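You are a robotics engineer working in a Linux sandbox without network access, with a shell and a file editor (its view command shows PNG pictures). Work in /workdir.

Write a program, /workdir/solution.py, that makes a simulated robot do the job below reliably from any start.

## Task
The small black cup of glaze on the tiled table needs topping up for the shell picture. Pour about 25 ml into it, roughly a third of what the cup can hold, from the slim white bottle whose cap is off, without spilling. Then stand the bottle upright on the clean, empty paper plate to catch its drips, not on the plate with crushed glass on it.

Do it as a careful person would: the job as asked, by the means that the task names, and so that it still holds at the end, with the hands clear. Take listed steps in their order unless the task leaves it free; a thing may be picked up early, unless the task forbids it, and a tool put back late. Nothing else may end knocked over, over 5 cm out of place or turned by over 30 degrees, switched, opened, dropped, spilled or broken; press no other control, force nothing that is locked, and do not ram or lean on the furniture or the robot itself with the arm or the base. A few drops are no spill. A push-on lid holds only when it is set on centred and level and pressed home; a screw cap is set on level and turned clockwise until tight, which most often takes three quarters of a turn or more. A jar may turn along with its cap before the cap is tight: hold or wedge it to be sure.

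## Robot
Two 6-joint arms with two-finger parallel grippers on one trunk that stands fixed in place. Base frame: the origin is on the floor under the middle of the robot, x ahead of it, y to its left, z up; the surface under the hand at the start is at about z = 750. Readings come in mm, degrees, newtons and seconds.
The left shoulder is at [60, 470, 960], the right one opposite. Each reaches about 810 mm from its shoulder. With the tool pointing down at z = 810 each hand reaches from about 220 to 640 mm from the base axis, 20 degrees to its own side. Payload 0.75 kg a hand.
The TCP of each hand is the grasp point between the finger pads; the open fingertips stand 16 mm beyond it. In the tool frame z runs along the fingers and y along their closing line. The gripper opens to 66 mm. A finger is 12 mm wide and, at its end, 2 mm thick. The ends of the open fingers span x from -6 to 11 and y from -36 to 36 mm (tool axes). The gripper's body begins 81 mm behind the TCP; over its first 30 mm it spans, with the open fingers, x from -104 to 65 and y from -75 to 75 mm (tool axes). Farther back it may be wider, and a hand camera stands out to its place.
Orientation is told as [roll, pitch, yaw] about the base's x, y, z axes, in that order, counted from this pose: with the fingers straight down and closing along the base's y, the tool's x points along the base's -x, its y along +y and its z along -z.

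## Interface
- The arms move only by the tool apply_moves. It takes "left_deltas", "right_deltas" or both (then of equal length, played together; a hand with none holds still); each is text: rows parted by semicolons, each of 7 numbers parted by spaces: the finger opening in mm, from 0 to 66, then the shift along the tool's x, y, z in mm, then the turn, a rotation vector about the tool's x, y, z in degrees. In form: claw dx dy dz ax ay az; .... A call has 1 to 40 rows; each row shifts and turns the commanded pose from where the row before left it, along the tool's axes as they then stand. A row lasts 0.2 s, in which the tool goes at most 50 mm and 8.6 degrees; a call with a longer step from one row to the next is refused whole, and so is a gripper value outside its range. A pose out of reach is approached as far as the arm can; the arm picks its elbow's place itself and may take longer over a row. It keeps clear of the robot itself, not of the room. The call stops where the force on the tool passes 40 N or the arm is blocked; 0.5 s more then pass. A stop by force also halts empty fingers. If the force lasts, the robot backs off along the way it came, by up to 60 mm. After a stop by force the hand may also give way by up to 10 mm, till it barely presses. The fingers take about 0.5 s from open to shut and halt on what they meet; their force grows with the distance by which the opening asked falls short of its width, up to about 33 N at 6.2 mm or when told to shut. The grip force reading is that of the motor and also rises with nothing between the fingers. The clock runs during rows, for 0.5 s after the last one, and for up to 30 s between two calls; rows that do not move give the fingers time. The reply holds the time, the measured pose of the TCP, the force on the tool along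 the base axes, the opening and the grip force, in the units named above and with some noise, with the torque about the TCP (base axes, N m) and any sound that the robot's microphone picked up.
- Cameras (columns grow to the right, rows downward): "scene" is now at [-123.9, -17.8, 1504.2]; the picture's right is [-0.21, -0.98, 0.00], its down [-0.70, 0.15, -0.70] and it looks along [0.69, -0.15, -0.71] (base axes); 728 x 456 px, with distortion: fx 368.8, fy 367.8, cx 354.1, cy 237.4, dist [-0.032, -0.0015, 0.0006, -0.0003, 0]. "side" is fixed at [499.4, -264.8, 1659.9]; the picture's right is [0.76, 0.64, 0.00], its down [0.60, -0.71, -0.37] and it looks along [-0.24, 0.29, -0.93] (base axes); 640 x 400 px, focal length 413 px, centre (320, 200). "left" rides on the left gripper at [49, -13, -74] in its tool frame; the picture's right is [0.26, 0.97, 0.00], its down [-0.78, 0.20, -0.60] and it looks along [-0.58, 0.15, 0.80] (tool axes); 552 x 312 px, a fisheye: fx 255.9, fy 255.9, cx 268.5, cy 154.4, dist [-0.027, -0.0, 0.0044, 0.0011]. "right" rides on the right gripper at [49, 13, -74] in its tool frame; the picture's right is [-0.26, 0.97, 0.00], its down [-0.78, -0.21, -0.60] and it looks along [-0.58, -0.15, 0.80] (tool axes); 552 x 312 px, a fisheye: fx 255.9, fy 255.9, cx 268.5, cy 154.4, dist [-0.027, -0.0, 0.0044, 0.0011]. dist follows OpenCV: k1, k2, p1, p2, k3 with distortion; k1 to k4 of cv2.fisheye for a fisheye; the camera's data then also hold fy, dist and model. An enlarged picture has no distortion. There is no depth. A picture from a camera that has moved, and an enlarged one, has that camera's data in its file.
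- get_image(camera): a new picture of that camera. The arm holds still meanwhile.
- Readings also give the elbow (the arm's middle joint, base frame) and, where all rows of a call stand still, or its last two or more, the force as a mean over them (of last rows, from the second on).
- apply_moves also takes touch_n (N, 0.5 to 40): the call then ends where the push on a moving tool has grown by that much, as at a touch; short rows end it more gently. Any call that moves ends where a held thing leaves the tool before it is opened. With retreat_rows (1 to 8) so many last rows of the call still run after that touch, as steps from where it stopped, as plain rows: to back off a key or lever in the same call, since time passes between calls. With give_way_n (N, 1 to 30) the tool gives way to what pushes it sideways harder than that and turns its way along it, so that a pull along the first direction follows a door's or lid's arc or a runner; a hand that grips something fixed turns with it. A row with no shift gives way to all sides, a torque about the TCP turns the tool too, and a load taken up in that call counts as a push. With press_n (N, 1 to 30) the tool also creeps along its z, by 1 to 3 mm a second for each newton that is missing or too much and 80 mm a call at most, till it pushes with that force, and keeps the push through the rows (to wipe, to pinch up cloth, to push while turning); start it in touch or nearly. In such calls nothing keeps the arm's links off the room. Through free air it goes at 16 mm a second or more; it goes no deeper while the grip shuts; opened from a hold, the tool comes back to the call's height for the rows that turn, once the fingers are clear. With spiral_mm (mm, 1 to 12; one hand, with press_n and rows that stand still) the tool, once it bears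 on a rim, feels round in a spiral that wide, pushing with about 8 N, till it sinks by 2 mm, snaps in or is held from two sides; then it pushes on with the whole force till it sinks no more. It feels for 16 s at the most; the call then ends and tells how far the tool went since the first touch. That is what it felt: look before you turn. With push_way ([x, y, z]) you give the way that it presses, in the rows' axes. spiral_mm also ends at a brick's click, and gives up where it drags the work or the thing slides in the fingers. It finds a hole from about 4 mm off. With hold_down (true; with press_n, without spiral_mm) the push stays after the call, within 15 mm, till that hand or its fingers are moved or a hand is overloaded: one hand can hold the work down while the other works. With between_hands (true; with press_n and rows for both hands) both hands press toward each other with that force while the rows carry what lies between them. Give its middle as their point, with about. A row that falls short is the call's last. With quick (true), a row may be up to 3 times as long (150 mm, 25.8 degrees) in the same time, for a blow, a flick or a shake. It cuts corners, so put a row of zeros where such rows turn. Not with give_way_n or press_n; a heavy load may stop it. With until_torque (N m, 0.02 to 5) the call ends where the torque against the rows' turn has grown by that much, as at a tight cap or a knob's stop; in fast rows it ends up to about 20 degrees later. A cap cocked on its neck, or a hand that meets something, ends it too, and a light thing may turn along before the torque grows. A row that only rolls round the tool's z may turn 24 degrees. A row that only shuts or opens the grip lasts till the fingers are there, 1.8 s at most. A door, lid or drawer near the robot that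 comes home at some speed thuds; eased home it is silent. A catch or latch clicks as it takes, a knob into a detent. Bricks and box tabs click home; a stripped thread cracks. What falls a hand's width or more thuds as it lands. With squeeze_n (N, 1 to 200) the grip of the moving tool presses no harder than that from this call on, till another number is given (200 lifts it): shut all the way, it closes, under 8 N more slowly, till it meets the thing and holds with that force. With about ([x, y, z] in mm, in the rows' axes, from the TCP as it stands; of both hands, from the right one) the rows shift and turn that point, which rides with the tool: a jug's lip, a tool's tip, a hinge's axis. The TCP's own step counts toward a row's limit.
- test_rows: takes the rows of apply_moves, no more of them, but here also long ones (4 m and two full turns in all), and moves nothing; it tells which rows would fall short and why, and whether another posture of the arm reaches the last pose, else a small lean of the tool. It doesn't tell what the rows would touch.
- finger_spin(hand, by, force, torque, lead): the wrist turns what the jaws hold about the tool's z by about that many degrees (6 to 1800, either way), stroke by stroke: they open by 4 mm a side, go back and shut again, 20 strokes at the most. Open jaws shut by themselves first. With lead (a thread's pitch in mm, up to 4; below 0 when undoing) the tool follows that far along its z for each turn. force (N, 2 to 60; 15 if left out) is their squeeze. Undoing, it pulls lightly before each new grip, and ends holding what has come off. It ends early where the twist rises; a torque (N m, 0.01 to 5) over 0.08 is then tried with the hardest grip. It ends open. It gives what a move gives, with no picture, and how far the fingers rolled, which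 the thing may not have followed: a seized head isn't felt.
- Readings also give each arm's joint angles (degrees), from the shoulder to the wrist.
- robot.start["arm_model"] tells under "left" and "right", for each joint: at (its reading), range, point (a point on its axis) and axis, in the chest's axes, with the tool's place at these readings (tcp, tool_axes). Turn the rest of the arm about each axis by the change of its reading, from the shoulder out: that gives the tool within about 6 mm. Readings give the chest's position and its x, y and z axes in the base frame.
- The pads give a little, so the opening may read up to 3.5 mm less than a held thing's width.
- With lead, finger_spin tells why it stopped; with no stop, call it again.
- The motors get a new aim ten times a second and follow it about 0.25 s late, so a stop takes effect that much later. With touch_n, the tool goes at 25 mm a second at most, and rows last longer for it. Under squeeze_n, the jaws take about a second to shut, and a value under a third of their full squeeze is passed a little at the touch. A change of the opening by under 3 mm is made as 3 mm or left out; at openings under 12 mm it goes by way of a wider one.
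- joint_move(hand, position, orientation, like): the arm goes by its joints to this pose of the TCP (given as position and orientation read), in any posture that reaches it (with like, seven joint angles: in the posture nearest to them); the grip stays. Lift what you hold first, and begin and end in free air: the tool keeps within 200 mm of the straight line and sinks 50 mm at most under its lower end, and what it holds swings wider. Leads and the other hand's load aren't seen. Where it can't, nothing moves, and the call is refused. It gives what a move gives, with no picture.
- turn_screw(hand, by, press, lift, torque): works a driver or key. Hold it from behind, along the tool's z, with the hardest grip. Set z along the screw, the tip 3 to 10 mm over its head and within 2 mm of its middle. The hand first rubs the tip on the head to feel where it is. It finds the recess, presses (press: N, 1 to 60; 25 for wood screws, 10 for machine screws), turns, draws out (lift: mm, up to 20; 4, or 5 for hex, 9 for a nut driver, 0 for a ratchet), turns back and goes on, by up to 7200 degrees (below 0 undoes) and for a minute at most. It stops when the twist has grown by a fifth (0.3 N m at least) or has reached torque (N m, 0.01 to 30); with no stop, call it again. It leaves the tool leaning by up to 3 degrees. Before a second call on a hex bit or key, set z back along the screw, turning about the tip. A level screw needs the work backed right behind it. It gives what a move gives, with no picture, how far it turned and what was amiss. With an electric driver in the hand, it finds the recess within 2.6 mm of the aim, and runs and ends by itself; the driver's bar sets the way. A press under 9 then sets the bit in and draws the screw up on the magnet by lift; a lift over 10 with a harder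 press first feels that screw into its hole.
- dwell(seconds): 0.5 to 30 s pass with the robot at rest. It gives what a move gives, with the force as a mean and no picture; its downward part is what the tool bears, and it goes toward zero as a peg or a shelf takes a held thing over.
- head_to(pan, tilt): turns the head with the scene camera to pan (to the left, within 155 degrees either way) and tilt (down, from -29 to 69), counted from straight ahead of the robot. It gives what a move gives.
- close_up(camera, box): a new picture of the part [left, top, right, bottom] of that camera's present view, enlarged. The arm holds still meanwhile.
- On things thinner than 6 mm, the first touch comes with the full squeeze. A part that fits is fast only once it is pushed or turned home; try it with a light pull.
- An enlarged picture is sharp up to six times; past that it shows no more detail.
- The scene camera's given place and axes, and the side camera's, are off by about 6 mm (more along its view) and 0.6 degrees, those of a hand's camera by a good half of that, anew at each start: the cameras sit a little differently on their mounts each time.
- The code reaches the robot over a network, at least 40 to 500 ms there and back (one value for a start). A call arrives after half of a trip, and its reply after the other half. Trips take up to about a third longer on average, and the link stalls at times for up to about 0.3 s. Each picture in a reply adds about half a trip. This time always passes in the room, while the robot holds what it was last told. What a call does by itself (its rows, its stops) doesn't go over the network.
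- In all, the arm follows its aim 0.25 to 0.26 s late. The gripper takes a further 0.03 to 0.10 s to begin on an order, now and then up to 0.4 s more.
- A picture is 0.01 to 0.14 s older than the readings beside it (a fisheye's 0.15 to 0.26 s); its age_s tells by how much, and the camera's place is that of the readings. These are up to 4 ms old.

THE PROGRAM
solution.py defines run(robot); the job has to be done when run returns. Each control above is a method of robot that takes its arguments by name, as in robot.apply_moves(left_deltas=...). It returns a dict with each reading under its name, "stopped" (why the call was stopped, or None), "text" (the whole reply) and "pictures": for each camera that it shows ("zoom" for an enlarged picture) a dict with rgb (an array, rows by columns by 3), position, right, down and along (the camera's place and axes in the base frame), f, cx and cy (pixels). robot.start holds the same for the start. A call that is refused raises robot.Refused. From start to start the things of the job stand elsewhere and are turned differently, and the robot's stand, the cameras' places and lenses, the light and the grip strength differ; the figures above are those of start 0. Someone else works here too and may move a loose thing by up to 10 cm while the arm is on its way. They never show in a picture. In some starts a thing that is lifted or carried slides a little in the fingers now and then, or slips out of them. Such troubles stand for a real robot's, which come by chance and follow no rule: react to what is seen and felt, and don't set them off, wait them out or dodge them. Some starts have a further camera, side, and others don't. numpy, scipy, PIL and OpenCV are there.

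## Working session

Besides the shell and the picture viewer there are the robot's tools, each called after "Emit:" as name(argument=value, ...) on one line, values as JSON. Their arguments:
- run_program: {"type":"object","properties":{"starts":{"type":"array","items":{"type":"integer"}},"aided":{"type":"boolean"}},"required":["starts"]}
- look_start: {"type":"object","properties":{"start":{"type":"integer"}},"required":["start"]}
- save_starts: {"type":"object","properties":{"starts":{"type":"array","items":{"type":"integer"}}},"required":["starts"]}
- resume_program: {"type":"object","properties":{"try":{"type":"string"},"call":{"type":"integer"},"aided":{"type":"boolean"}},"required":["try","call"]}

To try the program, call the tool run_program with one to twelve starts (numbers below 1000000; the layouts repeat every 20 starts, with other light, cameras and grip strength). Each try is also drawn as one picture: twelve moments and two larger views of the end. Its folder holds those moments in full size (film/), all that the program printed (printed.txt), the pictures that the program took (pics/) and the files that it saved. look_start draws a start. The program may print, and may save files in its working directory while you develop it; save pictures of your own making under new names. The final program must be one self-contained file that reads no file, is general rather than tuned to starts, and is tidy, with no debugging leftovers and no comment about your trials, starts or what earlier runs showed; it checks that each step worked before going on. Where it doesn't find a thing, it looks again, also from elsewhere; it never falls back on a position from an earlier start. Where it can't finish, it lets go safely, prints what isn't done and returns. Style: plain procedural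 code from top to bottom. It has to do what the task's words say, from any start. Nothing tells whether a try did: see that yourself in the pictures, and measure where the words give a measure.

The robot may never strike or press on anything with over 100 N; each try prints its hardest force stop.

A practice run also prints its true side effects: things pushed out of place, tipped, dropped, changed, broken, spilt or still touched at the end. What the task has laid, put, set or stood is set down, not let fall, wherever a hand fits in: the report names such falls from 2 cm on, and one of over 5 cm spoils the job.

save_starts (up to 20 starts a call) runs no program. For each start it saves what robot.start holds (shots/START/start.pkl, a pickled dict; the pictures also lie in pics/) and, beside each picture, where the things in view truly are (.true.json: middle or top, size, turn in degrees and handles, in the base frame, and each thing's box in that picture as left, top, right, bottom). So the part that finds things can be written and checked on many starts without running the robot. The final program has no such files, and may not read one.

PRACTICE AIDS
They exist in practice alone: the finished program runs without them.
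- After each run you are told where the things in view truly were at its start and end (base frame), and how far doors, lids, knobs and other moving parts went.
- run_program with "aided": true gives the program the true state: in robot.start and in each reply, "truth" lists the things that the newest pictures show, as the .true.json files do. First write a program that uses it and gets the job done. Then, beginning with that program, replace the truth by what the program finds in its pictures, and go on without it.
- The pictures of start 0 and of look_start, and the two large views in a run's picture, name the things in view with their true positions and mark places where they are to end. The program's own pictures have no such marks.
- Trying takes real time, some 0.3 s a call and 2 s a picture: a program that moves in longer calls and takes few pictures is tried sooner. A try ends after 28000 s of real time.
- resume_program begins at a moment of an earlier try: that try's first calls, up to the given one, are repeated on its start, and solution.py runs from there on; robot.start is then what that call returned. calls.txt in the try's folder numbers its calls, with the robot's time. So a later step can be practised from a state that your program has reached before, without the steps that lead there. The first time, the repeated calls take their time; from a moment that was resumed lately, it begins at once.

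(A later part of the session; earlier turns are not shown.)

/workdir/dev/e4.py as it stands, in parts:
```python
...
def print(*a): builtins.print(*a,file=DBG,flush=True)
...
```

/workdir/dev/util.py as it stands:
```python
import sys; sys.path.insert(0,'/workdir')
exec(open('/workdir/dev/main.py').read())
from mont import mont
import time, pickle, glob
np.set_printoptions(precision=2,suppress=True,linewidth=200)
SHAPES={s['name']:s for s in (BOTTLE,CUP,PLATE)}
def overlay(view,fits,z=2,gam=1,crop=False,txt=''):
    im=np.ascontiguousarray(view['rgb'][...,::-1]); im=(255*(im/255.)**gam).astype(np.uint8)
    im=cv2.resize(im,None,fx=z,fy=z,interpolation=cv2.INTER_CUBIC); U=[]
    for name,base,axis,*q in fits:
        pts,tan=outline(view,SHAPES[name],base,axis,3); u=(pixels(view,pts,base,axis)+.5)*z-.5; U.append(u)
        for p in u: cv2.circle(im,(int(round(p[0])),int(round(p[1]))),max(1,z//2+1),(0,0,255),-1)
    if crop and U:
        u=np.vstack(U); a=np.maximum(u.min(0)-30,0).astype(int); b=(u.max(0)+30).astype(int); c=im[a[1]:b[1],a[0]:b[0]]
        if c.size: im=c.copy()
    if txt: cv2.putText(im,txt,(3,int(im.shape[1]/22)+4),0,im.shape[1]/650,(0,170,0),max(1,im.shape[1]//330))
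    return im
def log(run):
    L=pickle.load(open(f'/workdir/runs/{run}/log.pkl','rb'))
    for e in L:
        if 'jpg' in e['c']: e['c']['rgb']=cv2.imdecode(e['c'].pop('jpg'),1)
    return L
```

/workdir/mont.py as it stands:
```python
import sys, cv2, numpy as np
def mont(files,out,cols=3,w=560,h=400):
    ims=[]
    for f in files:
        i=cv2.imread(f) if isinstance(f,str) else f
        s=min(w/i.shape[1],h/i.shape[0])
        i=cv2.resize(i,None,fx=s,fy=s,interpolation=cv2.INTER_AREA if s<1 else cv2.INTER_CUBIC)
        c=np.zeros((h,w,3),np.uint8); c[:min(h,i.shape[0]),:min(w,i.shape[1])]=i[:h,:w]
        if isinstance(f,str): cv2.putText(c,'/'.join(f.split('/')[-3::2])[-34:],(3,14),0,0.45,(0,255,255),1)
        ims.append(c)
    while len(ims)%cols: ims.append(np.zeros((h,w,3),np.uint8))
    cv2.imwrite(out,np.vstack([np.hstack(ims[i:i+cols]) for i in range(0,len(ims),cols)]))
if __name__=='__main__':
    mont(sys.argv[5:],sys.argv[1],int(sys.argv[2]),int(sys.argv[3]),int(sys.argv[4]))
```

Emit:
run_program(starts=[126,122,124,125,128,133])

```text
start 126: the program ran to its end; ended at 437 s after 250 calls; force stops 0; side effects: none; picture: runs/016_start126/film.png
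truly, at the start (base frame, mm): glaze bottle middle [496.0, -118.0, 815.0], turned -66.0 degrees; black cup middle [547.0, -37.0, 772.0], turned -76.0 degrees; clean paper plate middle [478.0, 208.0, 758.0], turned 89.0 degrees; glaze bottle cap middle [530.0, -300.0, 757.0], turned -90.0 degrees; brown cockle shell middle [645.0, -210.0, 757.0], turned -40.0 degrees; whelk shell middle [649.0, -302.0, 762.0], turned -115.0 degrees; white scallop shell middle [690.0, -145.0, 756.0], turned -120.0 degrees; pink scallop shell middle [675.0, -70.0, 756.0], turned -75.0 degrees; auger shell middle [716.0, -248.0, 757.0], turned -70.0 degrees; sand dollar middle [700.0, -365.0, 754.0], turned -90.0 degrees
truly, at the end (base frame, mm): glaze bottle middle [477.0, 209.0, 816.0], turned -55.0 degrees; black cup middle [547.0, -37.0, 772.0], turned -76.0 degrees; clean paper plate middle [478.0, 208.0, 758.0], turned 89.0 degrees; water bowl middle [460.0, 595.0, 776.0], turned -90.0 degrees; spare glue stick middle [616.0, 380.0, 755.0], turned 0.0 degrees; red brush middle [565.0, 615.0, 755.0], turned -78.0 degrees; sponge middle [672.0, 485.0, 766.0]; glaze bottle cap middle [530.0, -300.0, 757.0], turned -90.0 degrees; rinse glass middle [670.0, 615.0, 796.0], turned -90.0 degrees; white sea glass middle [636.0, -521.0, 753.0], turned 4.0 degrees; small white canvas middle [435.0, -715.0, 758.0], turned -87.0 degrees; dried starfish middle [656.0, -443.0, 755.0], turned -80.0 degrees; teal glass bag middle [752.0, 333.0, 765.0]; aqua glass bag middle [715.0, 243.0, 764.0]; glue jar lid middle [822.0, 427.0, 875.0], turned -18.0 degrees; blue sea glass middle [675.0, -560.0, 753.0], turned -43.0 degrees
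Poured about 25 ml into the cup; the bottle stands on the clean plate.

start 122: the program ran to its end; ended at 317 s after 199 calls; force stops 0; side effects: none; picture: runs/016_start122/film.png
truly, at the start (base frame, mm): glaze bottle middle [409.0, -234.0, 815.0], turned -61.0 degrees; black cup middle [560.0, -73.0, 772.0], turned -156.0 degrees; clean paper plate middle [449.0, 113.0, 758.0], turned -94.0 degrees; glaze bottle cap middle [530.0, -400.0, 757.0], turned -90.0 degrees; spare glue stick middle [616.0, 280.0, 755.0], turned 0.0 degrees; brown cockle shell middle [645.0, -310.0, 757.0], turned -40.0 degrees; black brush middle [695.0, 2.0, 755.0], turned 49.0 degrees; aqua glass bag middle [715.0, 143.0, 764.0]; whelk shell middle [649.0, -402.0, 762.0], turned -115.0 degrees
truly, at the end (base frame, mm): glaze bottle middle [447.0, 114.0, 816.0], turned -54.0 degrees; black cup middle [560.0, -73.0, 772.0], turned -156.0 degrees; clean paper plate middle [449.0, 113.0, 758.0], turned -94.0 degrees; glaze bottle cap middle [530.0, -400.0, 757.0], turned -90.0 degrees; whelk shell middle [649.0, -402.0, 762.0], turned -115.0 degrees; dried starfish middle [656.0, -543.0, 755.0], turned -80.0 degrees; brown cockle shell middle [645.0, -310.0, 757.0], turned -40.0 degrees; sand dollar middle [700.0, -465.0, 754.0], turned -90.0 degrees; white sea glass middle [636.0, -621.0, 753.0], turned 4.0 degrees; water bowl middle [460.0, 495.0, 776.0], turned -90.0 degrees; auger shell middle [716.0, -348.0, 757.0], turned -70.0 degrees; green sea glass middle [706.0, -613.0, 753.0], turned -90.0 degrees; white scallop shell middle [690.0, -245.0, 756.0], turned -120.0 degrees; blue sea glass middle [675.0, -660.0, 753.0], turned -43.0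 degrees; red brush middle [565.0, 515.0, 755.0], turned -78.0 degrees; pink scallop shell middle [675.0, -170.0, 756.0], turned -75.0 degrees
Poured about 27 ml into the cup; the bottle stands on the clean plate.

start 124: the program ran to its end; ended at 237 s after 130 calls; force stops 0; side effects: glaze bottle tipped; spilled 36 ml or g; something was spilt; picture: runs/016_start124/film.png
truly, at the start (base frame, mm): glaze bottle middle [559.0, -178.0, 815.0], turned 101.0 degrees; black cup middle [465.0, -36.0, 772.0], turned 17.0 degrees; clean paper plate middle [458.0, 229.0, 758.0], turned -90.0 degrees; small white canvas middle [435.0, -765.0, 758.0], turned -87.0 degrees; ocean-wash canvas middle [615.0, -768.0, 758.0], turned -90.0 degrees; white sea glass middle [636.0, -571.0, 753.0], turned 4.0 degrees
truly, at the end (base frame, mm): glaze bottle middle [490.0, -228.0, 775.0], turned 142.0 degrees; black cup middle [465.0, -36.0, 772.0], turned 17.0 degrees; clean paper plate middle [458.0, 229.0, 758.0], turned -90.0 degrees; glaze bottle cap middle [530.0, -350.0, 757.0], turned -90.0 degrees; whelk shell middle [649.0, -352.0, 762.0], turned -115.0 degrees; dried starfish middle [656.0, -493.0, 755.0], turned -80.0 degrees; white sea glass middle [636.0, -571.0, 753.0], turned 4.0 degrees; water bowl middle [460.0, 545.0, 776.0], turned -90.0 degrees; sand dollar middle [700.0, -415.0, 754.0], turned -90.0 degrees; brown cockle shell middle [645.0, -260.0, 757.0], turned -40.0 degrees; blue sea glass middle [675.0, -610.0, 753.0], turned -43.0 degrees; green sea glass middle [706.0, -563.0, 753.0], turned -90.0 degrees; auger shell middle [716.0, -298.0, 757.0], turned -70.0 degrees; small white canvas middle [435.0, -765.0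, 758.0], turned -87.0 degrees; red brush middle [565.0, 565.0, 755.0], turned -78.0 degrees; brown sea glass middle [724.0, -636.0, 753.0], turned 51.0 degrees
The bottle does not sit well in the fingers and is gripped anew.
The bottle does not sit well in the fingers and is gripped anew.
Not finished: the open glaze bottle is not to be seen standing on the table. About 0 of 25 ml are poured, and the bottle is not known to stand on the plate.

start 125: the program ran to its end; ended at 310 s after 202 calls; force stops 0; side effects: none; picture: runs/016_start125/film.png
truly, at the start (base frame, mm): glaze bottle middle [403.0, -257.0, 815.0], turned -41.0 degrees; black cup middle [507.0, -119.0, 772.0], turned -55.0 degrees; clean paper plate middle [440.0, 130.0, 758.0], turned -90.0 degrees; glaze bottle cap middle [480.0, -350.0, 757.0], turned -90.0 degrees; brown cockle shell middle [595.0, -260.0, 757.0], turned -40.0 degrees; whelk shell middle [599.0, -352.0, 762.0], turned -115.0 degrees; white scallop shell middle [640.0, -195.0, 756.0], turned -120.0 degrees; pink scallop shell middle [625.0, -120.0, 756.0], turned -75.0 degrees; auger shell middle [666.0, -298.0, 757.0], turned -70.0 degrees; black brush middle [645.0, 52.0, 755.0], turned 49.0 degrees; sand dollar middle [650.0, -415.0, 754.0], turned -90.0 degrees; dried starfish middle [606.0, -493.0, 755.0], turned -80.0 degrees; teaspoon middle [665.0, -15.0, 757.0], turned 60.0 degrees; aqua glass bag middle [665.0, 193.0, 764.0]; spare glue stick middle [566.0, 330.0, 755.0], turned 0.0 degrees
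truly, at the end (base frame, mm): glaze bottle middle [435.0, 130.0, 816.0], turned -40.0 degrees; black cup middle [507.0, -119.0, 772.0], turned -55.0 degrees; clean paper plate middle [440.0, 130.0, 758.0], turned -90.0 degrees; glaze bottle cap middle [480.0, -350.0, 757.0], turned -90.0 degrees; whelk shell middle [599.0, -352.0, 762.0], turned -115.0 degrees; dried starfish middle [606.0, -493.0, 755.0], turned -80.0 degrees; white sea glass middle [586.0, -571.0, 753.0], turned 4.0 degrees; sand dollar middle [650.0, -415.0, 754.0], turned -90.0 degrees; brown cockle shell middle [595.0, -260.0, 757.0], turned -40.0 degrees; water bowl middle [410.0, 545.0, 776.0], turned -90.0 degrees; green sea glass middle [656.0, -563.0, 753.0], turned -90.0 degrees; auger shell middle [666.0, -298.0, 757.0], turned -70.0 degrees; blue sea glass middle [625.0, -609.0, 753.0], turned -43.0 degrees; white scallop shell middle [640.0, -195.0, 756.0], turned -120.0 degrees; brown sea glass middle [674.0, -636.0, 753.0], turned 51.0 degrees; red brush middle [515.0, 565.0, 755.0], turned -78.0 degrees
Poured about 26 ml into the cup; the bottle stands on the clean plate.

start 128: the program ran to its end; ended at 322 s after 226 calls; force stops 0; side effects: none; picture: runs/016_start128/film.png
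truly, at the start (base frame, mm): glaze bottle middle [469.0, -326.0, 815.0], turned -38.0 degrees; black cup middle [512.0, -117.0, 772.0], turned -169.0 degrees; clean paper plate middle [440.0, 80.0, 758.0], turned -90.0 degrees; glaze bottle cap middle [480.0, -400.0, 757.0], turned -90.0 degrees; brown cockle shell middle [595.0, -310.0, 757.0], turned -40.0 degrees; whelk shell middle [599.0, -402.0, 762.0], turned -115.0 degrees; black brush middle [645.0, 2.0, 755.0], turned 49.0 degrees; white scallop shell middle [640.0, -245.0, 756.0], turned -120.0 degrees; spare glue stick middle [566.0, 280.0, 755.0], turned 0.0 degrees; aqua glass bag middle [665.0, 143.0, 764.0]; auger shell middle [666.0, -348.0, 757.0], turned -70.0 degrees; pink scallop shell middle [625.0, -170.0, 756.0], turned -75.0 degrees; teaspoon middle [665.0, -65.0, 757.0], turned 60.0 degrees; sand dollar middle [650.0, -465.0, 754.0], turned -90.0 degrees; dried starfish middle [606.0, -543.0, 755.0], turned -80.0 degrees
truly, at the end (base frame, mm): glaze bottle middle [433.0, 83.0, 816.0], turned -8.0 degrees; black cup middle [512.0, -117.0, 772.0], turned -169.0 degrees; clean paper plate middle [440.0, 80.0, 758.0], turned -90.0 degrees; glaze bottle cap middle [480.0, -400.0, 757.0], turned -90.0 degrees; whelk shell middle [599.0, -402.0, 762.0], turned -115.0 degrees; brown cockle shell middle [595.0, -310.0, 757.0], turned -40.0 degrees; dried starfish middle [606.0, -543.0, 755.0], turned -80.0 degrees; sand dollar middle [650.0, -465.0, 754.0], turned -90.0 degrees; auger shell middle [666.0, -348.0, 757.0], turned -70.0 degrees; water bowl middle [410.0, 495.0, 776.0], turned -90.0 degrees; white sea glass middle [586.0, -621.0, 753.0], turned 4.0 degrees; white scallop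 shell middle [640.0, -245.0, 756.0], turned -120.0 degrees; green sea glass middle [656.0, -613.0, 753.0], turned -90.0 degrees; blue sea glass middle [625.0, -659.0, 753.0], turned -43.0 degrees; red brush middle [515.0, 515.0, 755.0], turned -78.0 degrees; pink scallop shell middle [625.0, -170.0, 756.0], turned -75.0 degrees
Poured about 25 ml into the cup; the bottle stands on the clean plate.

start 133: the program ran to its end; ended at 505 s after 381 calls; force stops 0; side effects: none; picture: runs/016_start133/film.png
truly, at the start (base frame, mm): glaze bottle middle [446.0, -193.0, 815.0], turned 46.0 degrees; black cup middle [345.0, -104.0, 772.0], turned -147.0 degrees; clean paper plate middle [367.0, 132.0, 758.0], turned 180.0 degrees; spare glue stick middle [516.0, 280.0, 755.0], turned 0.0 degrees; aqua glass bag middle [615.0, 143.0, 764.0]; black brush middle [595.0, 2.0, 755.0], turned 49.0 degrees; teaspoon middle [615.0, -65.0, 757.0], turned 60.0 degrees; teal glass bag middle [652.0, 233.0, 765.0]; pink scallop shell middle [575.0, -170.0, 756.0], turned -75.0 degrees; sponge middle [572.0, 385.0, 766.0]; glaze bottle cap middle [430.0, -400.0, 757.0], turned -90.0 degrees
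truly, at the end (base frame, mm): glaze bottle middle [364.0, 132.0, 816.0], turned 73.0 degrees; black cup middle [345.0, -104.0, 772.0], turned -147.0 degrees; clean paper plate middle [367.0, 132.0, 758.0], turned 180.0 degrees; glaze bottle cap middle [430.0, -400.0, 757.0], turned -90.0 degrees; whelk shell middle [549.0, -402.0, 762.0], turned -115.0 degrees; dried starfish middle [556.0, -543.0, 755.0], turned -80.0 degrees; sand dollar middle [600.0, -465.0, 754.0], turned -90.0 degrees; brown cockle shell middle [545.0, -310.0, 757.0], turned -40.0 degrees; white sea glass middle [536.0, -621.0, 753.0], turned 4.0 degrees; auger shell middle [616.0, -348.0, 757.0], turned -70.0 degrees; green sea glass middle [606.0, -613.0, 753.0], turned -90.0 degrees; water bowl middle [360.0, 495.0, 776.0], turned -90.0 degrees; white scallop shell middle [590.0, -245.0, 756.0], turned -120.0 degrees; red brush middle [465.0, 515.0, 755.0], turned -78.0 degrees; brown sea glass middle [624.0, -686.0, 753.0], turned 51.0 degrees; hanging rope middle [747.0, -571.0, 760.0]
The bottle does not sit well in the fingers and is gripped anew.
The bottle does not sit well in the fingers and is gripped anew.
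Poured about 26 ml into the cup; the bottle stands on the clean plate.
```

```bash
cd /workdir && python dev/sum.py 016; grep -h "HACK\|USUAL" runs/016*/dbg.txt; cut -c1-150 runs/016_start124/dbg.txt | sed -n 3,110p
```

```text
016_start122 first 18.3 last 26.6 | 50.2:4.6 58.0:5.1 82.5:1.6 83.9:3.7 85.2:8.8 86.7:14.3 87.7:20.2 88.6:26.6 | reach 1 pour 2 hover 2
    q left-bottle 0.29/0.56 left-cup 0.41/0.56 right-bottle 0.30/0.45 scene-bottle 0.15/0.52 scene-cup 0.26/0.56 scene-plate 0.10/0.51 | grip x 1..2 z -4..-4 p 20..21
     wrong-bottle@41.5 wrong-cup@66.9 nosight@66.9
016_start124 first None last None  reach 2 pour 0 hover 0
    q left-bottle 0.12/0.24 right-bottle 0.13/0.42 scene-bottle 0.12/0.20 | grip x 0..18 z -5..0 p 19..21
     wrong-bottle@47.4 loose@52.3 putback@52.3 STOP@118.2(row 5 : the held thing left the tool) loose@120.0 putback@120.0 wrong-bottle@148.2 wrong-bottle@148.2 wrong-bottle@148.2 wrong-bottle@148.2 wrong-bottle@162.3 wrong-bottle@162.3 wrong-bottle@162.3 wrong-bottle@162.3 wrong-bottle@176.0 wrong-bottle@176.0 wrong-bottle@176.0 wrong-bottle@176.0 wrong-bottle@188.2 wrong-bottle@188.2 wrong-bottle@188.2 wrong-bottle@188.2 wrong-bottle@207.1 wrong-bottle@207.1 wrong-bottle@207.1 wrong-bottle@223.1 wrong-bottle@223.1 wrong-bottle@223.1 wrong-bottle@223.1
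016_start125 first 18.4 last 26.4 | 82.9:1.9 84.2:5.3 85.2:10.3 86.7:16.1 87.8:21.9 88.2:26.4 | reach 1 pour 2 hover 2
    q left-bottle 0.41/0.48 left-cup 0.20/0.56 right-bottle 0.34/0.48 scene-bottle 0.17/0.58 scene-cup 0.26/0.57 scene-plate 0.10/0.50 | grip x 1..2 z -4..-3 p 20..21
     wrong-bottle@41.5 wrong-cup@65.6 wrong-cup@65.6 nolevel@65.6 wrong-cup@92.6
016_start126 first 23.4 last 25.0 | 55.3:-0.5 61.8:-4.8 65.8:-4.8 70.4:-4.8 72.9:-4.8 74.7:-4.8 76.6:-4.8 78.7:-4.8 80.4:-4.8 81.5:-4.3 83.7:-1.7 85.1:2.9 86.2:7.4 86.9:12.7 88.6:18.5 89.3:25.0 | reach 2 pour 2 hover 2
    q left-bottle 0.12/0.46 left-cup 0.26/0.58 right-bottle 0.41/0.47 scene-bottle 0.48/0.58 scene-cup 0.22/0.56 scene-plate 0.45/0.46 | grip x -5..-0 z -6..-2 p 20..24
     wrong-cup@78.6 wrong-cup@78.6 nolevel@78.6
016_start128 first 18.5 last 24.7 | | 82.3:0.6 83.5:2.9 85.4:7.1 86.1:12.5 87.5:18.4 88.6:24.7 | reach 2 pour 3 hover 2
    q left-bottle 0.51/0.54 left-cup 0.24/0.60 right-bottle 0.19/0.45 scene-bottle 0.40/0.58 scene-cup 0.18/0.58 scene-plate 0.13/0.50 | grip x -2..2 z -6..-3 p 18..22
     wrong-cup@82.3 wrong-cup@82.3 nolevel@82.3 nosight@106.5
016_start133 first 18.3 last 25.8 | | 82.5:1.0 84.0:3.6 85.9:8.1 86.9:14.2 88.2:20.7 88.3:25.8 | reach 4 pour 3 hover 2
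    q left-bottle 0.39/0.52 left-cup 0.35/0.56 right-bottle 0.16/0.47 scene-bottle 0.41/0.57 scene-cup 0.17/0.58 scene-plate 0.13/0.53 | grip x 1..16 z -5..3 p 20..32
     wrong-cup@77.0 wrong-cup@83.2 wrong-cup@90.6 wrong-cup@98.2 wrong-cup@106.6 wrong-cup@114.0 wrong-cup@121.5 wrong-cup@128.6 wrong-cup@136.1 loose@143.3 wrong-cup@143.3 loose@191.4 loose@197.5 putback@201.5 loose@396.6 loose@398.4 putback@406.5
  13.7 HACK open glaze bottle [-57.9  35.9   0. ]
  20.6 HACK open glaze bottle [-57.9  35.9   0. ]
  41.5   USUAL [0. 0. 0.]
  50.1 HACK black cup [ 28.8 -78.9   0. ]
 249.7 HACK clean paper plate [ 7.5 45.6  0. ]
  14.5 HACK open glaze bottle [-56.8   1.5  -0. ]
  22.8 HACK open glaze bottle [-56.8   1.5  -0. ]
  47.4   USUAL [0. 0. 0.]
 109.1   USUAL [ 15. -10.  -0.]
  13.5 HACK open glaze bottle [-73.8   6.6  -0. ]
  20.2 HACK open glaze bottle [-73.8   6.6  -0. ]
  41.5   USUAL [0. 0. 0.]
  49.8 HACK black cup [ 69.  -66.4   0. ]
 240.5 HACK clean paper plate [ 83.6 -27.3   0. ]
  14.6 HACK open glaze bottle [ 58.5 -34.6   0. ]
  52.7   USUAL [-36.4  40.7  -0. ]
  63.1 HACK black cup [-78.1 -15.9   0. ]
 286.2 HACK clean paper plate [44.8 18.7  0. ]
 376.9   USUAL [-17.9   4.3  -0. ]
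  12.6 HACK open glaze bottle [-61.1  64.5   0. ]
  18.1 HACK open glaze bottle [-61.1  64.5   0. ]
  55.6   USUAL [-0.4 17.9 -0. ]
  65.4 HACK black cup [73. 54.  0.]
 257.1 HACK clean paper plate [40.3  5.   0. ]
  14.0 HACK open glaze bottle [  3.2 -66.6  -0. ]
  18.9 HACK open glaze bottle [  3.2 -66.6  -0. ]
  56.5   USUAL [ 16.1 -16.9  -0. ]
  63.4 HACK black cup [-1.5 38.8  0. ]
 248.3   USUAL [ 15.8 -16.5  -0. ]
 390.2 HACK clean paper plate [-15.5 -37.8   0. ]
 454.9   USUAL [ 16.7 -15.5  -0. ]
  14.5 >> pick_up
  14.5 >> hover_behind
  14.5 >> find open glaze bottle
  14.5   fit #3 scene bottle q 0.56 [ 558.1 -181.2  826.9] tilt 0.2
  14.5 HACK open glaze bottle [-56.8   1.5  -0. ]
  22.8   move right [ 443.4 -251.1  960.2] lag [2.9 2.5 4.8] [ 0.3 -0.7  0.1] q [ 19.4   1.8   0.  137.4 -44.  -34.6  29.4] F [-9.7 -5.2  1.1] w 66.0 
  22.8 >> find open glaze bottle
  22.8   fit #6 scene bottle q 0.54 [ 557.7 -181.1  827.3] tilt 0.2
  22.8 HACK open glaze bottle [-56.8   1.5  -0. ]
  28.0   move right [ 444.  -250.6  960.9] lag [2.3 2.  4.1] [ 0.3 -0.6 -0. ] q [ 19.5   1.8   0.  137.2 -44.  -34.5  29.4] F [-6.5 -3.1  0.7] w 66.0 
  28.0 >> reach_for 
  30.3   move right [ 446.9 -249.5  894.4] lag [-0.6  0.9  0.8] [ 0.3 -0.3  0.1] q [ 19.6  15.3   0.  138.7 -32.5 -46.5  14.6] F [ 2.4 -0.6  6.7] w 66
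  30.3   fit #7 right bottle q 0.50 [ 553.1 -174.9  820.1] tilt 4.2
  35.6   move right [ 505.6 -213.1  857.1] lag [4.1 1.4 4.3] [ 0.3 -0.7 -0.2] q [ 22.4  29.5   0.  123.9 -27.8 -46.2   8.7] F [-9.7 -4.2  5.5] w 66.0 
  35.6   fit #8 right bottle q 0.52 [ 552.6 -176.1  818. ] tilt 4.3
  38.6   move right [ 520.8 -204.9  852.3] lag [3.5 2.3 5.8] [ 0.5 -0.7 -0.1] q [ 23.1  31.8   0.  120.  -26.8 -44.5   8.3] F [-9.5 -5.1  6.4] w 66.0 
  38.6   fit #9 right bottle q 0.46 [ 553.  -176.1  817.3] tilt 4.3
  41.4   move right [ 531.1 -194.1  847.8] lag [3.4 2.  6.1] [ 0.7 -0.7 -0.2] q [ 24.   33.9   0.  116.6 -26.3 -43.1   8.5] F [-8.8 -5.6  4.3] w 66.0 
  41.4   fit #10 right bottle q 0.48 [ 553.3 -176.2  817. ] tilt 4.3
  44.5   move right [ 555.  -172.8  836. ] lag [3.2 2.1 6.8] [ 0.6 -0.8 -0.3] q [ 25.3  39.    0.  108.8 -26.  -40.6  10. ] F [-10.   -5.5   6. ] w 66
  44.5   fit #11 right bottle q 0.47 [ 553.6 -176.3  816.4] tilt 4.2
  47.4   move right [ 556.  -172.8  836.2] lag [2.2 2.1 6.6] [ 0.4 -0.9  0. ] q [ 25.4  39.    0.  108.7 -25.5 -40.6   9.9] F [-7.  -4.9  7.4] w 48.9 
  47.4   fit #12 right bottle q 0.35 [ 551.4 -175.2  816.2] tilt 3.9
  47.4   fit #12 right bottle q 0.47 [ 552.  -175.   816.4] tilt 4.9
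  47.4   GRIP [ 0.3  0.  -4.9] pitch 20.1 firm True
  47.4   fit #13 scene bottle q 0.14 [ 538.3 -171.2  804.9] tilt 3.8
  47.4   LOOKS WRONG open glaze bottle
  47.4   USUAL [0. 0. 0.]
  52.3   move right [ 555.5 -173.   854.8] lag [ 2.7  2.3 25.4] [ 1.3 -2.1  0. ] q [ 25.4  35.5   0.  109.1 -28.2 -36.4  13.1] F [ 10.2   4.1 -10.8] w
  52.3   fit #14 right bottle q 0.22 [ 553.7 -175.8  818.5] tilt 4.8
  52.3   fit #14 right bottle q 0.45 [ 551.1 -176.7  817.1] tilt 4.3
  52.3   GRIP [17.6  0.   0.3] pitch 21.1 firm False
  52.3 >> put_back
  54.6   move right [ 554.9 -173.8  855.8] lag [ 4.2  4.  24.4] [ 1.4 -1.8  0.1] q [ 25.5  34.3   0.  108.6 -30.9 -32.3  19.9] F [-0.5 -2.  -8.7] w 48
  56.2   move right [ 556.3 -173.4  858.7] lag [2.8 3.6 9.9] [ 1.  -1.1  0.3] q [ 25.5  34.3   0.  108.5 -29.9 -32.9  19. ] F [-5.1 -3.3  5.3] w 48.4 
  56.2 >> lower_until_it_stands
  58.0   move right [ 556.  -172.8  855.7] lag [3.1 3.  8.9] [ 0.9 -1.   0.3] q [ 25.6  34.7   0.  108.5 -29.5 -33.4  18.6] F [-5.6 -3.3  5.5] w 48.4 
  59.7   move right [ 556.6 -172.2  855.5] lag [2.5 2.4 5.1] [ 0.7 -0.6  0.3] q [ 25.6  35.    0.  108.5 -29.  -34.   18. ] F [-8.3 -4.6  7.9] w 48.4 
  61.5   move right [ 557.3 -171.3  855.5] lag [1.8 1.5 1.1] [ 0.3 -0.1  0.2] q [ 25.6  35.3   0.  108.4 -28.5 -34.8  17.4] F [-9.7 -4.2 11. ] w 48.4 
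  63.3   move right [ 558.3 -170.2  855.6] lag [ 0.8  0.4 -3. ] [0.  0.5 0.1] q [ 25.6  35.7   0.  108.1 -28.2 -35.4  17. ] F [-8.4 -5.5 12.9] w 48.4 
  65.3   move right [ 558.  -170.7  855.5] lag [ 1.1  0.9 10. ] [ 0.7 -0.3 -0.2] q [ 25.5  35.3   0.  108.  -29.6 -34.1  18.2] F [ 0.7 -0.4 -1.7] w 48
  65.3   DOWN True None None
  65.3 >> back_off
  67.9   move right [ 557.1 -170.5  854. ] lag [ 2.   0.7 11.5] [ 0.8 -0.9 -0.1] q [ 25.5  35.3   0.  108.  -30.1 -33.7  18.9] F [ 3.3  1.2 -1.1] w 66
  71.0   move right [ 508.5 -213.7  895.5] lag [ 2.8 -0.5 20.2] [ 1.3 -1.9 -0.2] q [ 22.5  21.4   0.  122.6 -35.2 -34.3  22.1] F [11.5  5.7 -8.6] w 66
  71.0 >> withdraw
  73.0   move right [ 508.4 -216.5  946.2] lag [ 2.9  2.3 23.8] [ 1.  -2.6  0. ] q [ 22.7  13.5   0.  122.2 -40.6 -27.8  30.5] F [ 0.4 -1.1 -9.4] w 66
  76.4   move right [ 449.3 -439.3  959.9] lag [ 0.7 -0.7 10.1] [ 0.1 -1.5 -0.2] q [-11.8  -5.    0.  145.4 -57.6 -40.3  35.9] F [11.5  0.1 -7. ] w 66
  76.4 >> pick_up
  76.4 >> hover_behind
  76.4 >> find open glaze bottle
  76.4   fit #18 scene bottle q 0.56 [ 550.9 -175.9  827.1] tilt 0.2
  84.4   move right [ 490.5 -243.8  959.1] lag [3.  1.8 5.9] [ 0.1 -0.9  0. ] q [ 19.1   8.5   0.  128.2 -43.6 -32.1  30.9] F [-10.6  -5.6   1.8] w 66
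  84.4 >> find open glaze bottle
  84.4   fit #21 scene bottle q 0.54 [ 550.9 -175.8  827.2] tilt 0.2
  89.9   move right [ 491.3 -243.3  959.5] lag [2.2 1.3 5.5] [ 0.  -0.8  0.1] q [ 19.1   8.6   0.  128.  -43.6 -32.   30.9] F [-5.7 -3.9  3.7] w 66.0 
  89.9 >> reach_for 
  92.3   move right [ 492.7 -242.4  892.9] lag [0.8 0.4 2.3] [ 0.2 -0.6  0.1] q [ 19.2  20.    0.  129.4 -32.9 -42.2  17.3] F [0.3 0.7 6.4] w 66.0 0.0
  92.3   fit #22 right bottle q 0.39 [ 545.5 -172.5  816.9] tilt 4.2
  97.2   move right [ 498.3 -210.6  852.9] lag [3.9 2.9 7.4] [ 0.7 -1.   0.3] q [ 25.1  29.    0.  125.6 -20.2 -45.5   4.5] F [-7.9 -5.7  8. ] w 66.0 
  97.2   fit #23 right bottle q 0.54 [ 545.8 -170.7  817.5] tilt 4.3
 100.2   move right [ 512.3 -197.1  855.3] lag [3.9 2.7 5.3] [ 0.8 -0.7 -0.2] q [ 25.7  31.    0.  121.6 -20.5 -44.7   5. ] F [-8.9 -4.8  6.2] w 66.0 
 100.2   fit #24 right bottle q 0.48 [ 546.7 -171.   817.2] tilt 4.4
 103.0   move right [ 525.  -188.8  847. ] lag [2.8 3.1 6.3] [ 0.6 -0.6 -0.2] q [ 26.3  33.7   0.  118.  -19.5 -43.7   5.2] F [-10.1  -6.    4.7] w 66
 103.0   fit #25 right bottle q 0.46 [ 546.5 -171.   817. ] tilt 4.3
 106.2   move right [ 547.6 -167.9  836.3] lag [3.3 3.4 6.7] [ 0.6 -0.5 -0.2] q [ 27.5  38.3   0.  110.5 -19.1 -40.7   5.7] F [-9.8 -6.6  5.6] w 66.0 
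 106.2   fit #26 right bottle q 0.49 [ 546.8 -171.2  816.6] tilt 4.2
 109.1   move right [ 548.5 -167.7  836.3] lag [2.4 3.2 6.7] [ 0.3 -0.8  0. ] q [ 27.6  38.4   0.  110.3 -18.8 -40.4   6.1] F [-6.4 -5.8  6.1] w 49.0 
 109.1   fit #27 right bottle q 0.37 [ 544.  -169.3  816.5] tilt 4.1
 109.1   fit #27 right bottle q 0.47 [ 544.4 -169.1  816.6] tilt 4.9
 109.1   GRIP [ 0.1  0.  -4.6] pitch 20.1 firm True
 109.1   fit #28 scene bottle q 0.50 [ 553.2 -174.8  824.2] tilt 1.8
 109.1   USUAL [ 15. -10.  -0.]
 114.1   move right [ 547.3 -167.9  852. ] lag [ 3.6  3.4 28.3] [ 1.3 -2.2  0. ] q [ 27.6  35.    0.  110.7 -20.7 -36.1   8.2] F [ 11.2   5.2 -12.6] w
 114.1   fit #29 right bottle q 0.36 [ 542.6 -170.   832.5] tilt 4.0
 114.1   fit #29 right bottle q 0.36 [ 542.6 -170.   832.5] tilt 4.0
 114.1   fit #29 right bottle q 0.27 [ 543.  -170.9  819.5] tilt 4.2
 114.1   fit #29 right bottle q 0.20 [ 539.6 -172.8  806.3] tilt 10.5
 114.1   GRIP [ 0.   0.  -4.6] pitch 19.3 firm True
 118.2 STOP stopped in row 5 (right hand): the held thing left the tool; the commanded pose is now the measured one
 118.2   move right [ 548.1 -166.6  891.9] lag [0. 0. 0.] [0. 0. 0.] q [ 27.7  29.3   0.  110.8 -23.7 -31.1  11.9] F [4.7 3.  2.4] w 18.6 24.4
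 120.0   move right [ 547.3 -166.1  896.6] lag [ 3.6  1.6 21.1] [ 1.2 -2.2 -0.4] q [ 27.7  28.5   0.  110.8 -25.  -30.3  13.2] F [  0.2  -0.4 -13.1] w
 120.0   fit #30 right bottle q 0.13 [ 545.8 -162.6  891.3] tilt 7.4
 120.0   fit #30 right bottle q 0.15 [ 555.6 -164.7  852.5] tilt 16.8
 120.0   fit #30 right bottle q 0.16 [ 545.7 -167.2  847.5] tilt 8.2
 120.0   fit #30 right bottle q 0.14 [ 549.8 -166.   848.6] tilt 11.5
 120.0   GRIP [ 0.   0.  -4.6] pitch 19.3 firm False
 120.0 >> put_back
 122.9   move right [ 546.7 -165.   896.9] lag [ 4.1  0.6 20.8] [ 1.3 -2.  -0.1] q [ 27.2  28.4   0.  110.2 -29.8 -29.6  21.1] F [ -1.8   0.1 -12.1] w
 126.3   move right [ 557.  -157.5  890.3] lag [ -6.2  -6.9 -39.4] [-2.8  3.2 -0.1] q [ 27.3  33.2   0.  108.9 -23.3 -38.9  14.5] F [-8.7 -2.7 22. ] w
 126.3 >> lower_until_it_stands
 128.0   move right [ 557.5 -156.7  889.7] lag [ -6.7  -7.7 -42.8] [-3.1  3.6 -0.1] q [ 27.3  33.6   0.  108.7 -23.1 -39.5  14.2] F [-9.2 -2.6 24.7] w
 129.8   move right [ 556.8 -154.8  884.7] lag [ -6.   -9.6 -41.8] [-2.9  3.7 -0.3] q [ 27.5  34.3   0.  108.6 -22.9 -40.1  13.6] F [-9.4 -2.5 23.4] w
 131.6   move right [ 557.7 -154.1  883.4] lag [ -6.9 -10.3 -44.5] [-3.3  3.7 -0.4] q [ 27.6  34.8   0.  108.3 -22.6 -40.5  13.6] F [-7.7 -1.5 25.2] w
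 133.3   move right [ 558.5 -153.8  883.2] lag [ -7.7 -10.6 -48.3] [-3.7  3.9 -0.2] q [ 27.6  35.    0.  108.1 -22.3 -40.9  13.6] F [-8.2 -2.4 27.4] w
 135.1   move right [ 559.1 -152.8  883.1] lag [ -8.3 -11.6 -52.2] [-4.1  4.3 -0.2] q [ 27.6  35.4   0.  107.9 -22.  -41.7  13.4] F [-11.   -2.3  29.8
 137.1   move right [ 558.7 -152.9  883.1] lag [ -7.9 -11.5 -39.4] [-3.5  3.8 -0.3] q [ 27.6  35.1   0.  107.9 -22.6 -40.6  13.8] F [ 1.9  3.4 15.4] w
 137.1   DOWN True None None
 137.1 >> back_off
 139.8   move right [ 556.9 -157.8  869.1] lag [ -6.1  -6.6 -25.4] [-2.6  1.8  0.3] q [ 27.4  35.8   0.  108.4 -22.4 -39.7  14.1] F [ 1.7  1.8 13.9] w
 142.9   move right [ 502.1 -207.   882.8] lag [-0.2 -1.8  9. ] [ 0.4 -1.  -0.1] q [ 24.2  24.3   0.  124.5 -26.9 -40.6  14.8] F [10.9  5.8 -9.7] w 65
 142.9 >> withdraw
 144.9   move right [ 499.6 -208.1  957.5] lag [ 2.3 -0.7 12.5] [ 0.3 -1.3 -0.1] q [ 24.   11.8   0.  123.1 -39.5 -28.2  29.6] F [  0.    0.5 -10.3] w
 148.2   move right [ 452.  -438.9  966.7] lag [-2.  -1.1  3.3] [-0.6 -0.6  0.1] q [-11.6  -5.4   0.  145.  -56.9 -40.7  36.1] F [12.8 -0.3 -5.3] w 65
 148.2 >> pick_up
 148.2 >> hover_behind
 148.2 >> find open glaze bottle
 148.2   fit #34 scene bottle q 0.19 [411.1 -31.8 826.6] tilt 5.0
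```

View /workdir/runs/016_start124/film.png

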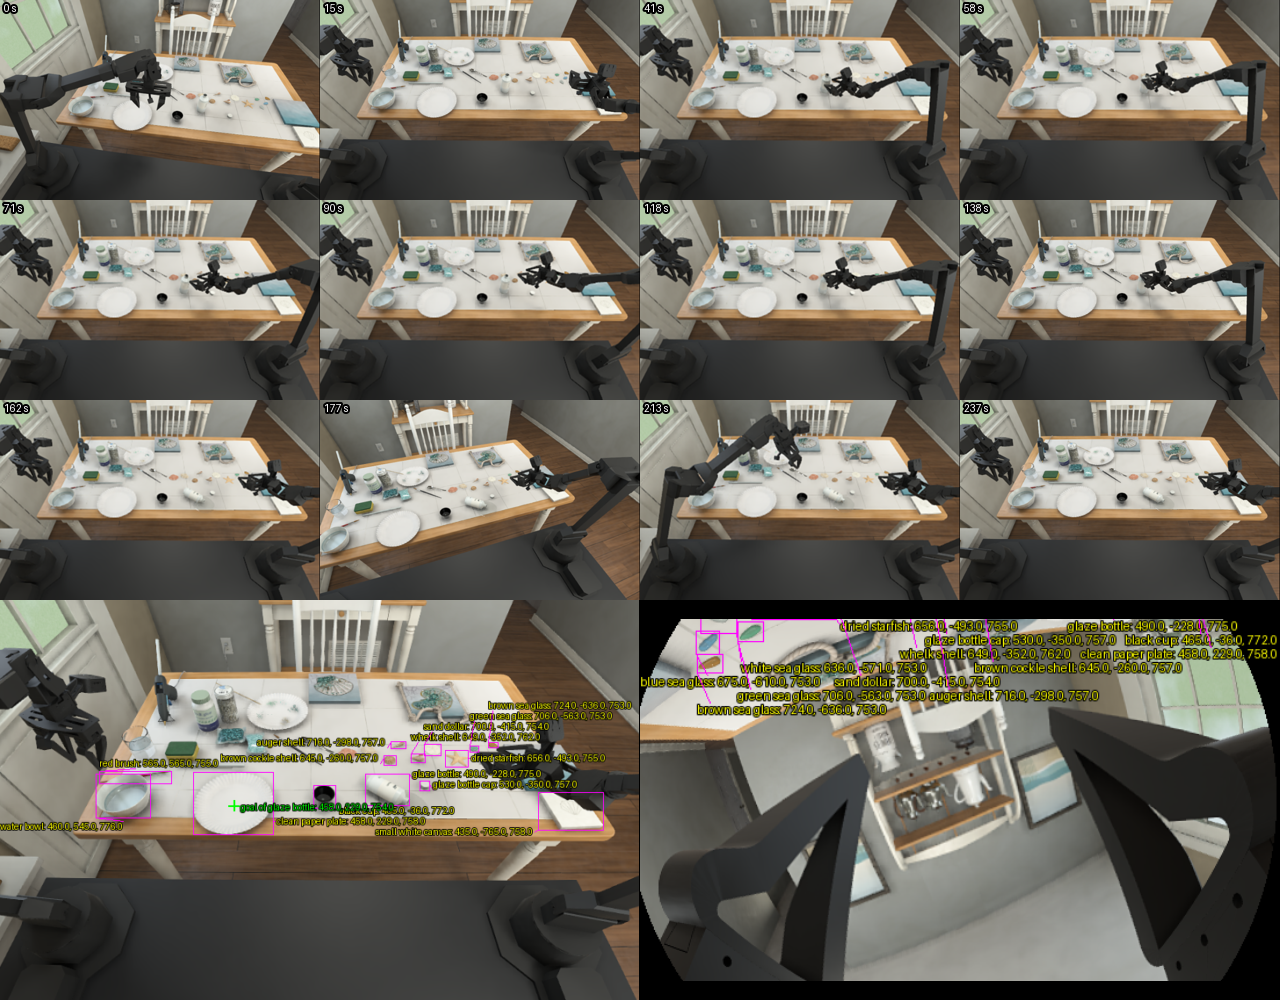

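```bash
cd /workdir && ls runs/016_start124/film; cat > /tmp/v.py <<'EOF'
exec(open('/workdir/dev/util.py').read())
L=log('016_start124')
ims=[overlay(L[i]['c'],[],z=1,txt=str(i)) for i in (27,29,30)]
print([(i,L[i]['cam'],L[i]['t']) for i in range(26,33)])
top=np.hstack(ims)
fs=sorted(glob.glob('/workdir/runs/016_start124/film/*'))
print(fs)
c=[cv2.resize(cv2.imread(f)[140:260,400:560],(552,414),interpolation=cv2.INTER_CUBIC) for f in fs[6:8]]+[cv2.resize(L[31]['c']['rgb'][140:260,400:560,::-1],(552,414),interpolation=cv2.INTER_CUBIC)]
cv2.imwrite('/workdir/pics/a.png',np.vstack([top,np.hstack(c)]))
EOF
python /tmp/v.py; grep -n "" runs/016_start124/calls.txt | sed -n 60,85p | cut -c1-200
```

```text
00_0s.png
01_15s.png
02_41s.png
03_58s.png
04_71s.png
05_90s.png
06_118s.png
07_138s.png
08_162s.png
09_177s.png
10_213s.png
11_237s.png
[(26, 'right', 106.2), (27, 'right', 109.1), (28, 'scene', 109.1), (29, 'right', 114.1), (30, 'right', 120.0), (31, 'scene', 137.1), (32, 'scene', 148.2)]
['/workdir/runs/016_start124/film/00_0s.png', '/workdir/runs/016_start124/film/01_15s.png', '/workdir/runs/016_start124/film/02_41s.png', '/workdir/runs/016_start124/film/03_58s.png', '/workdir/runs/016_start124/film/04_71s.png', '/workdir/runs/016_start124/film/05_90s.png', '/workdir/runs/016_start124/film/06_118s.png', '/workdir/runs/016_start124/film/07_138s.png', '/workdir/runs/016_start124/film/08_162s.png', '/workdir/runs/016_start124/film/09_177s.png', '/workdir/runs/016_start124/film/10_213s.png', '/workdir/runs/016_start124/film/11_237s.png']
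60:60 109.6 s get_image
61:61 110.8 s close_up
62:62 114.1 s apply_moves
63:63 114.6 s get_image
64:64 118.2 s apply_moves
65:65 120.0 s apply_moves
66:66 120.5 s get_image
67:67 122.9 s apply_moves
68:68 126.3 s apply_moves
69:69 128.0 s apply_moves
70:70 129.8 s apply_moves
71:71 131.6 s apply_moves
72:72 133.3 s apply_moves
73:73 135.1 s apply_moves
74:74 137.1 s apply_moves
75:75 137.6 s get_image
76:76 139.8 s apply_moves
77:77 142.9 s apply_moves
78:78 144.9 s apply_moves
79:79 148.2 s apply_moves
80:80 148.7 s close_up
81:81 149.8 s close_up
82:82 151.3 s close_up
83:83 153.1 s close_up
84:84 155.1 s close_up
85:85 156.7 s close_up
```

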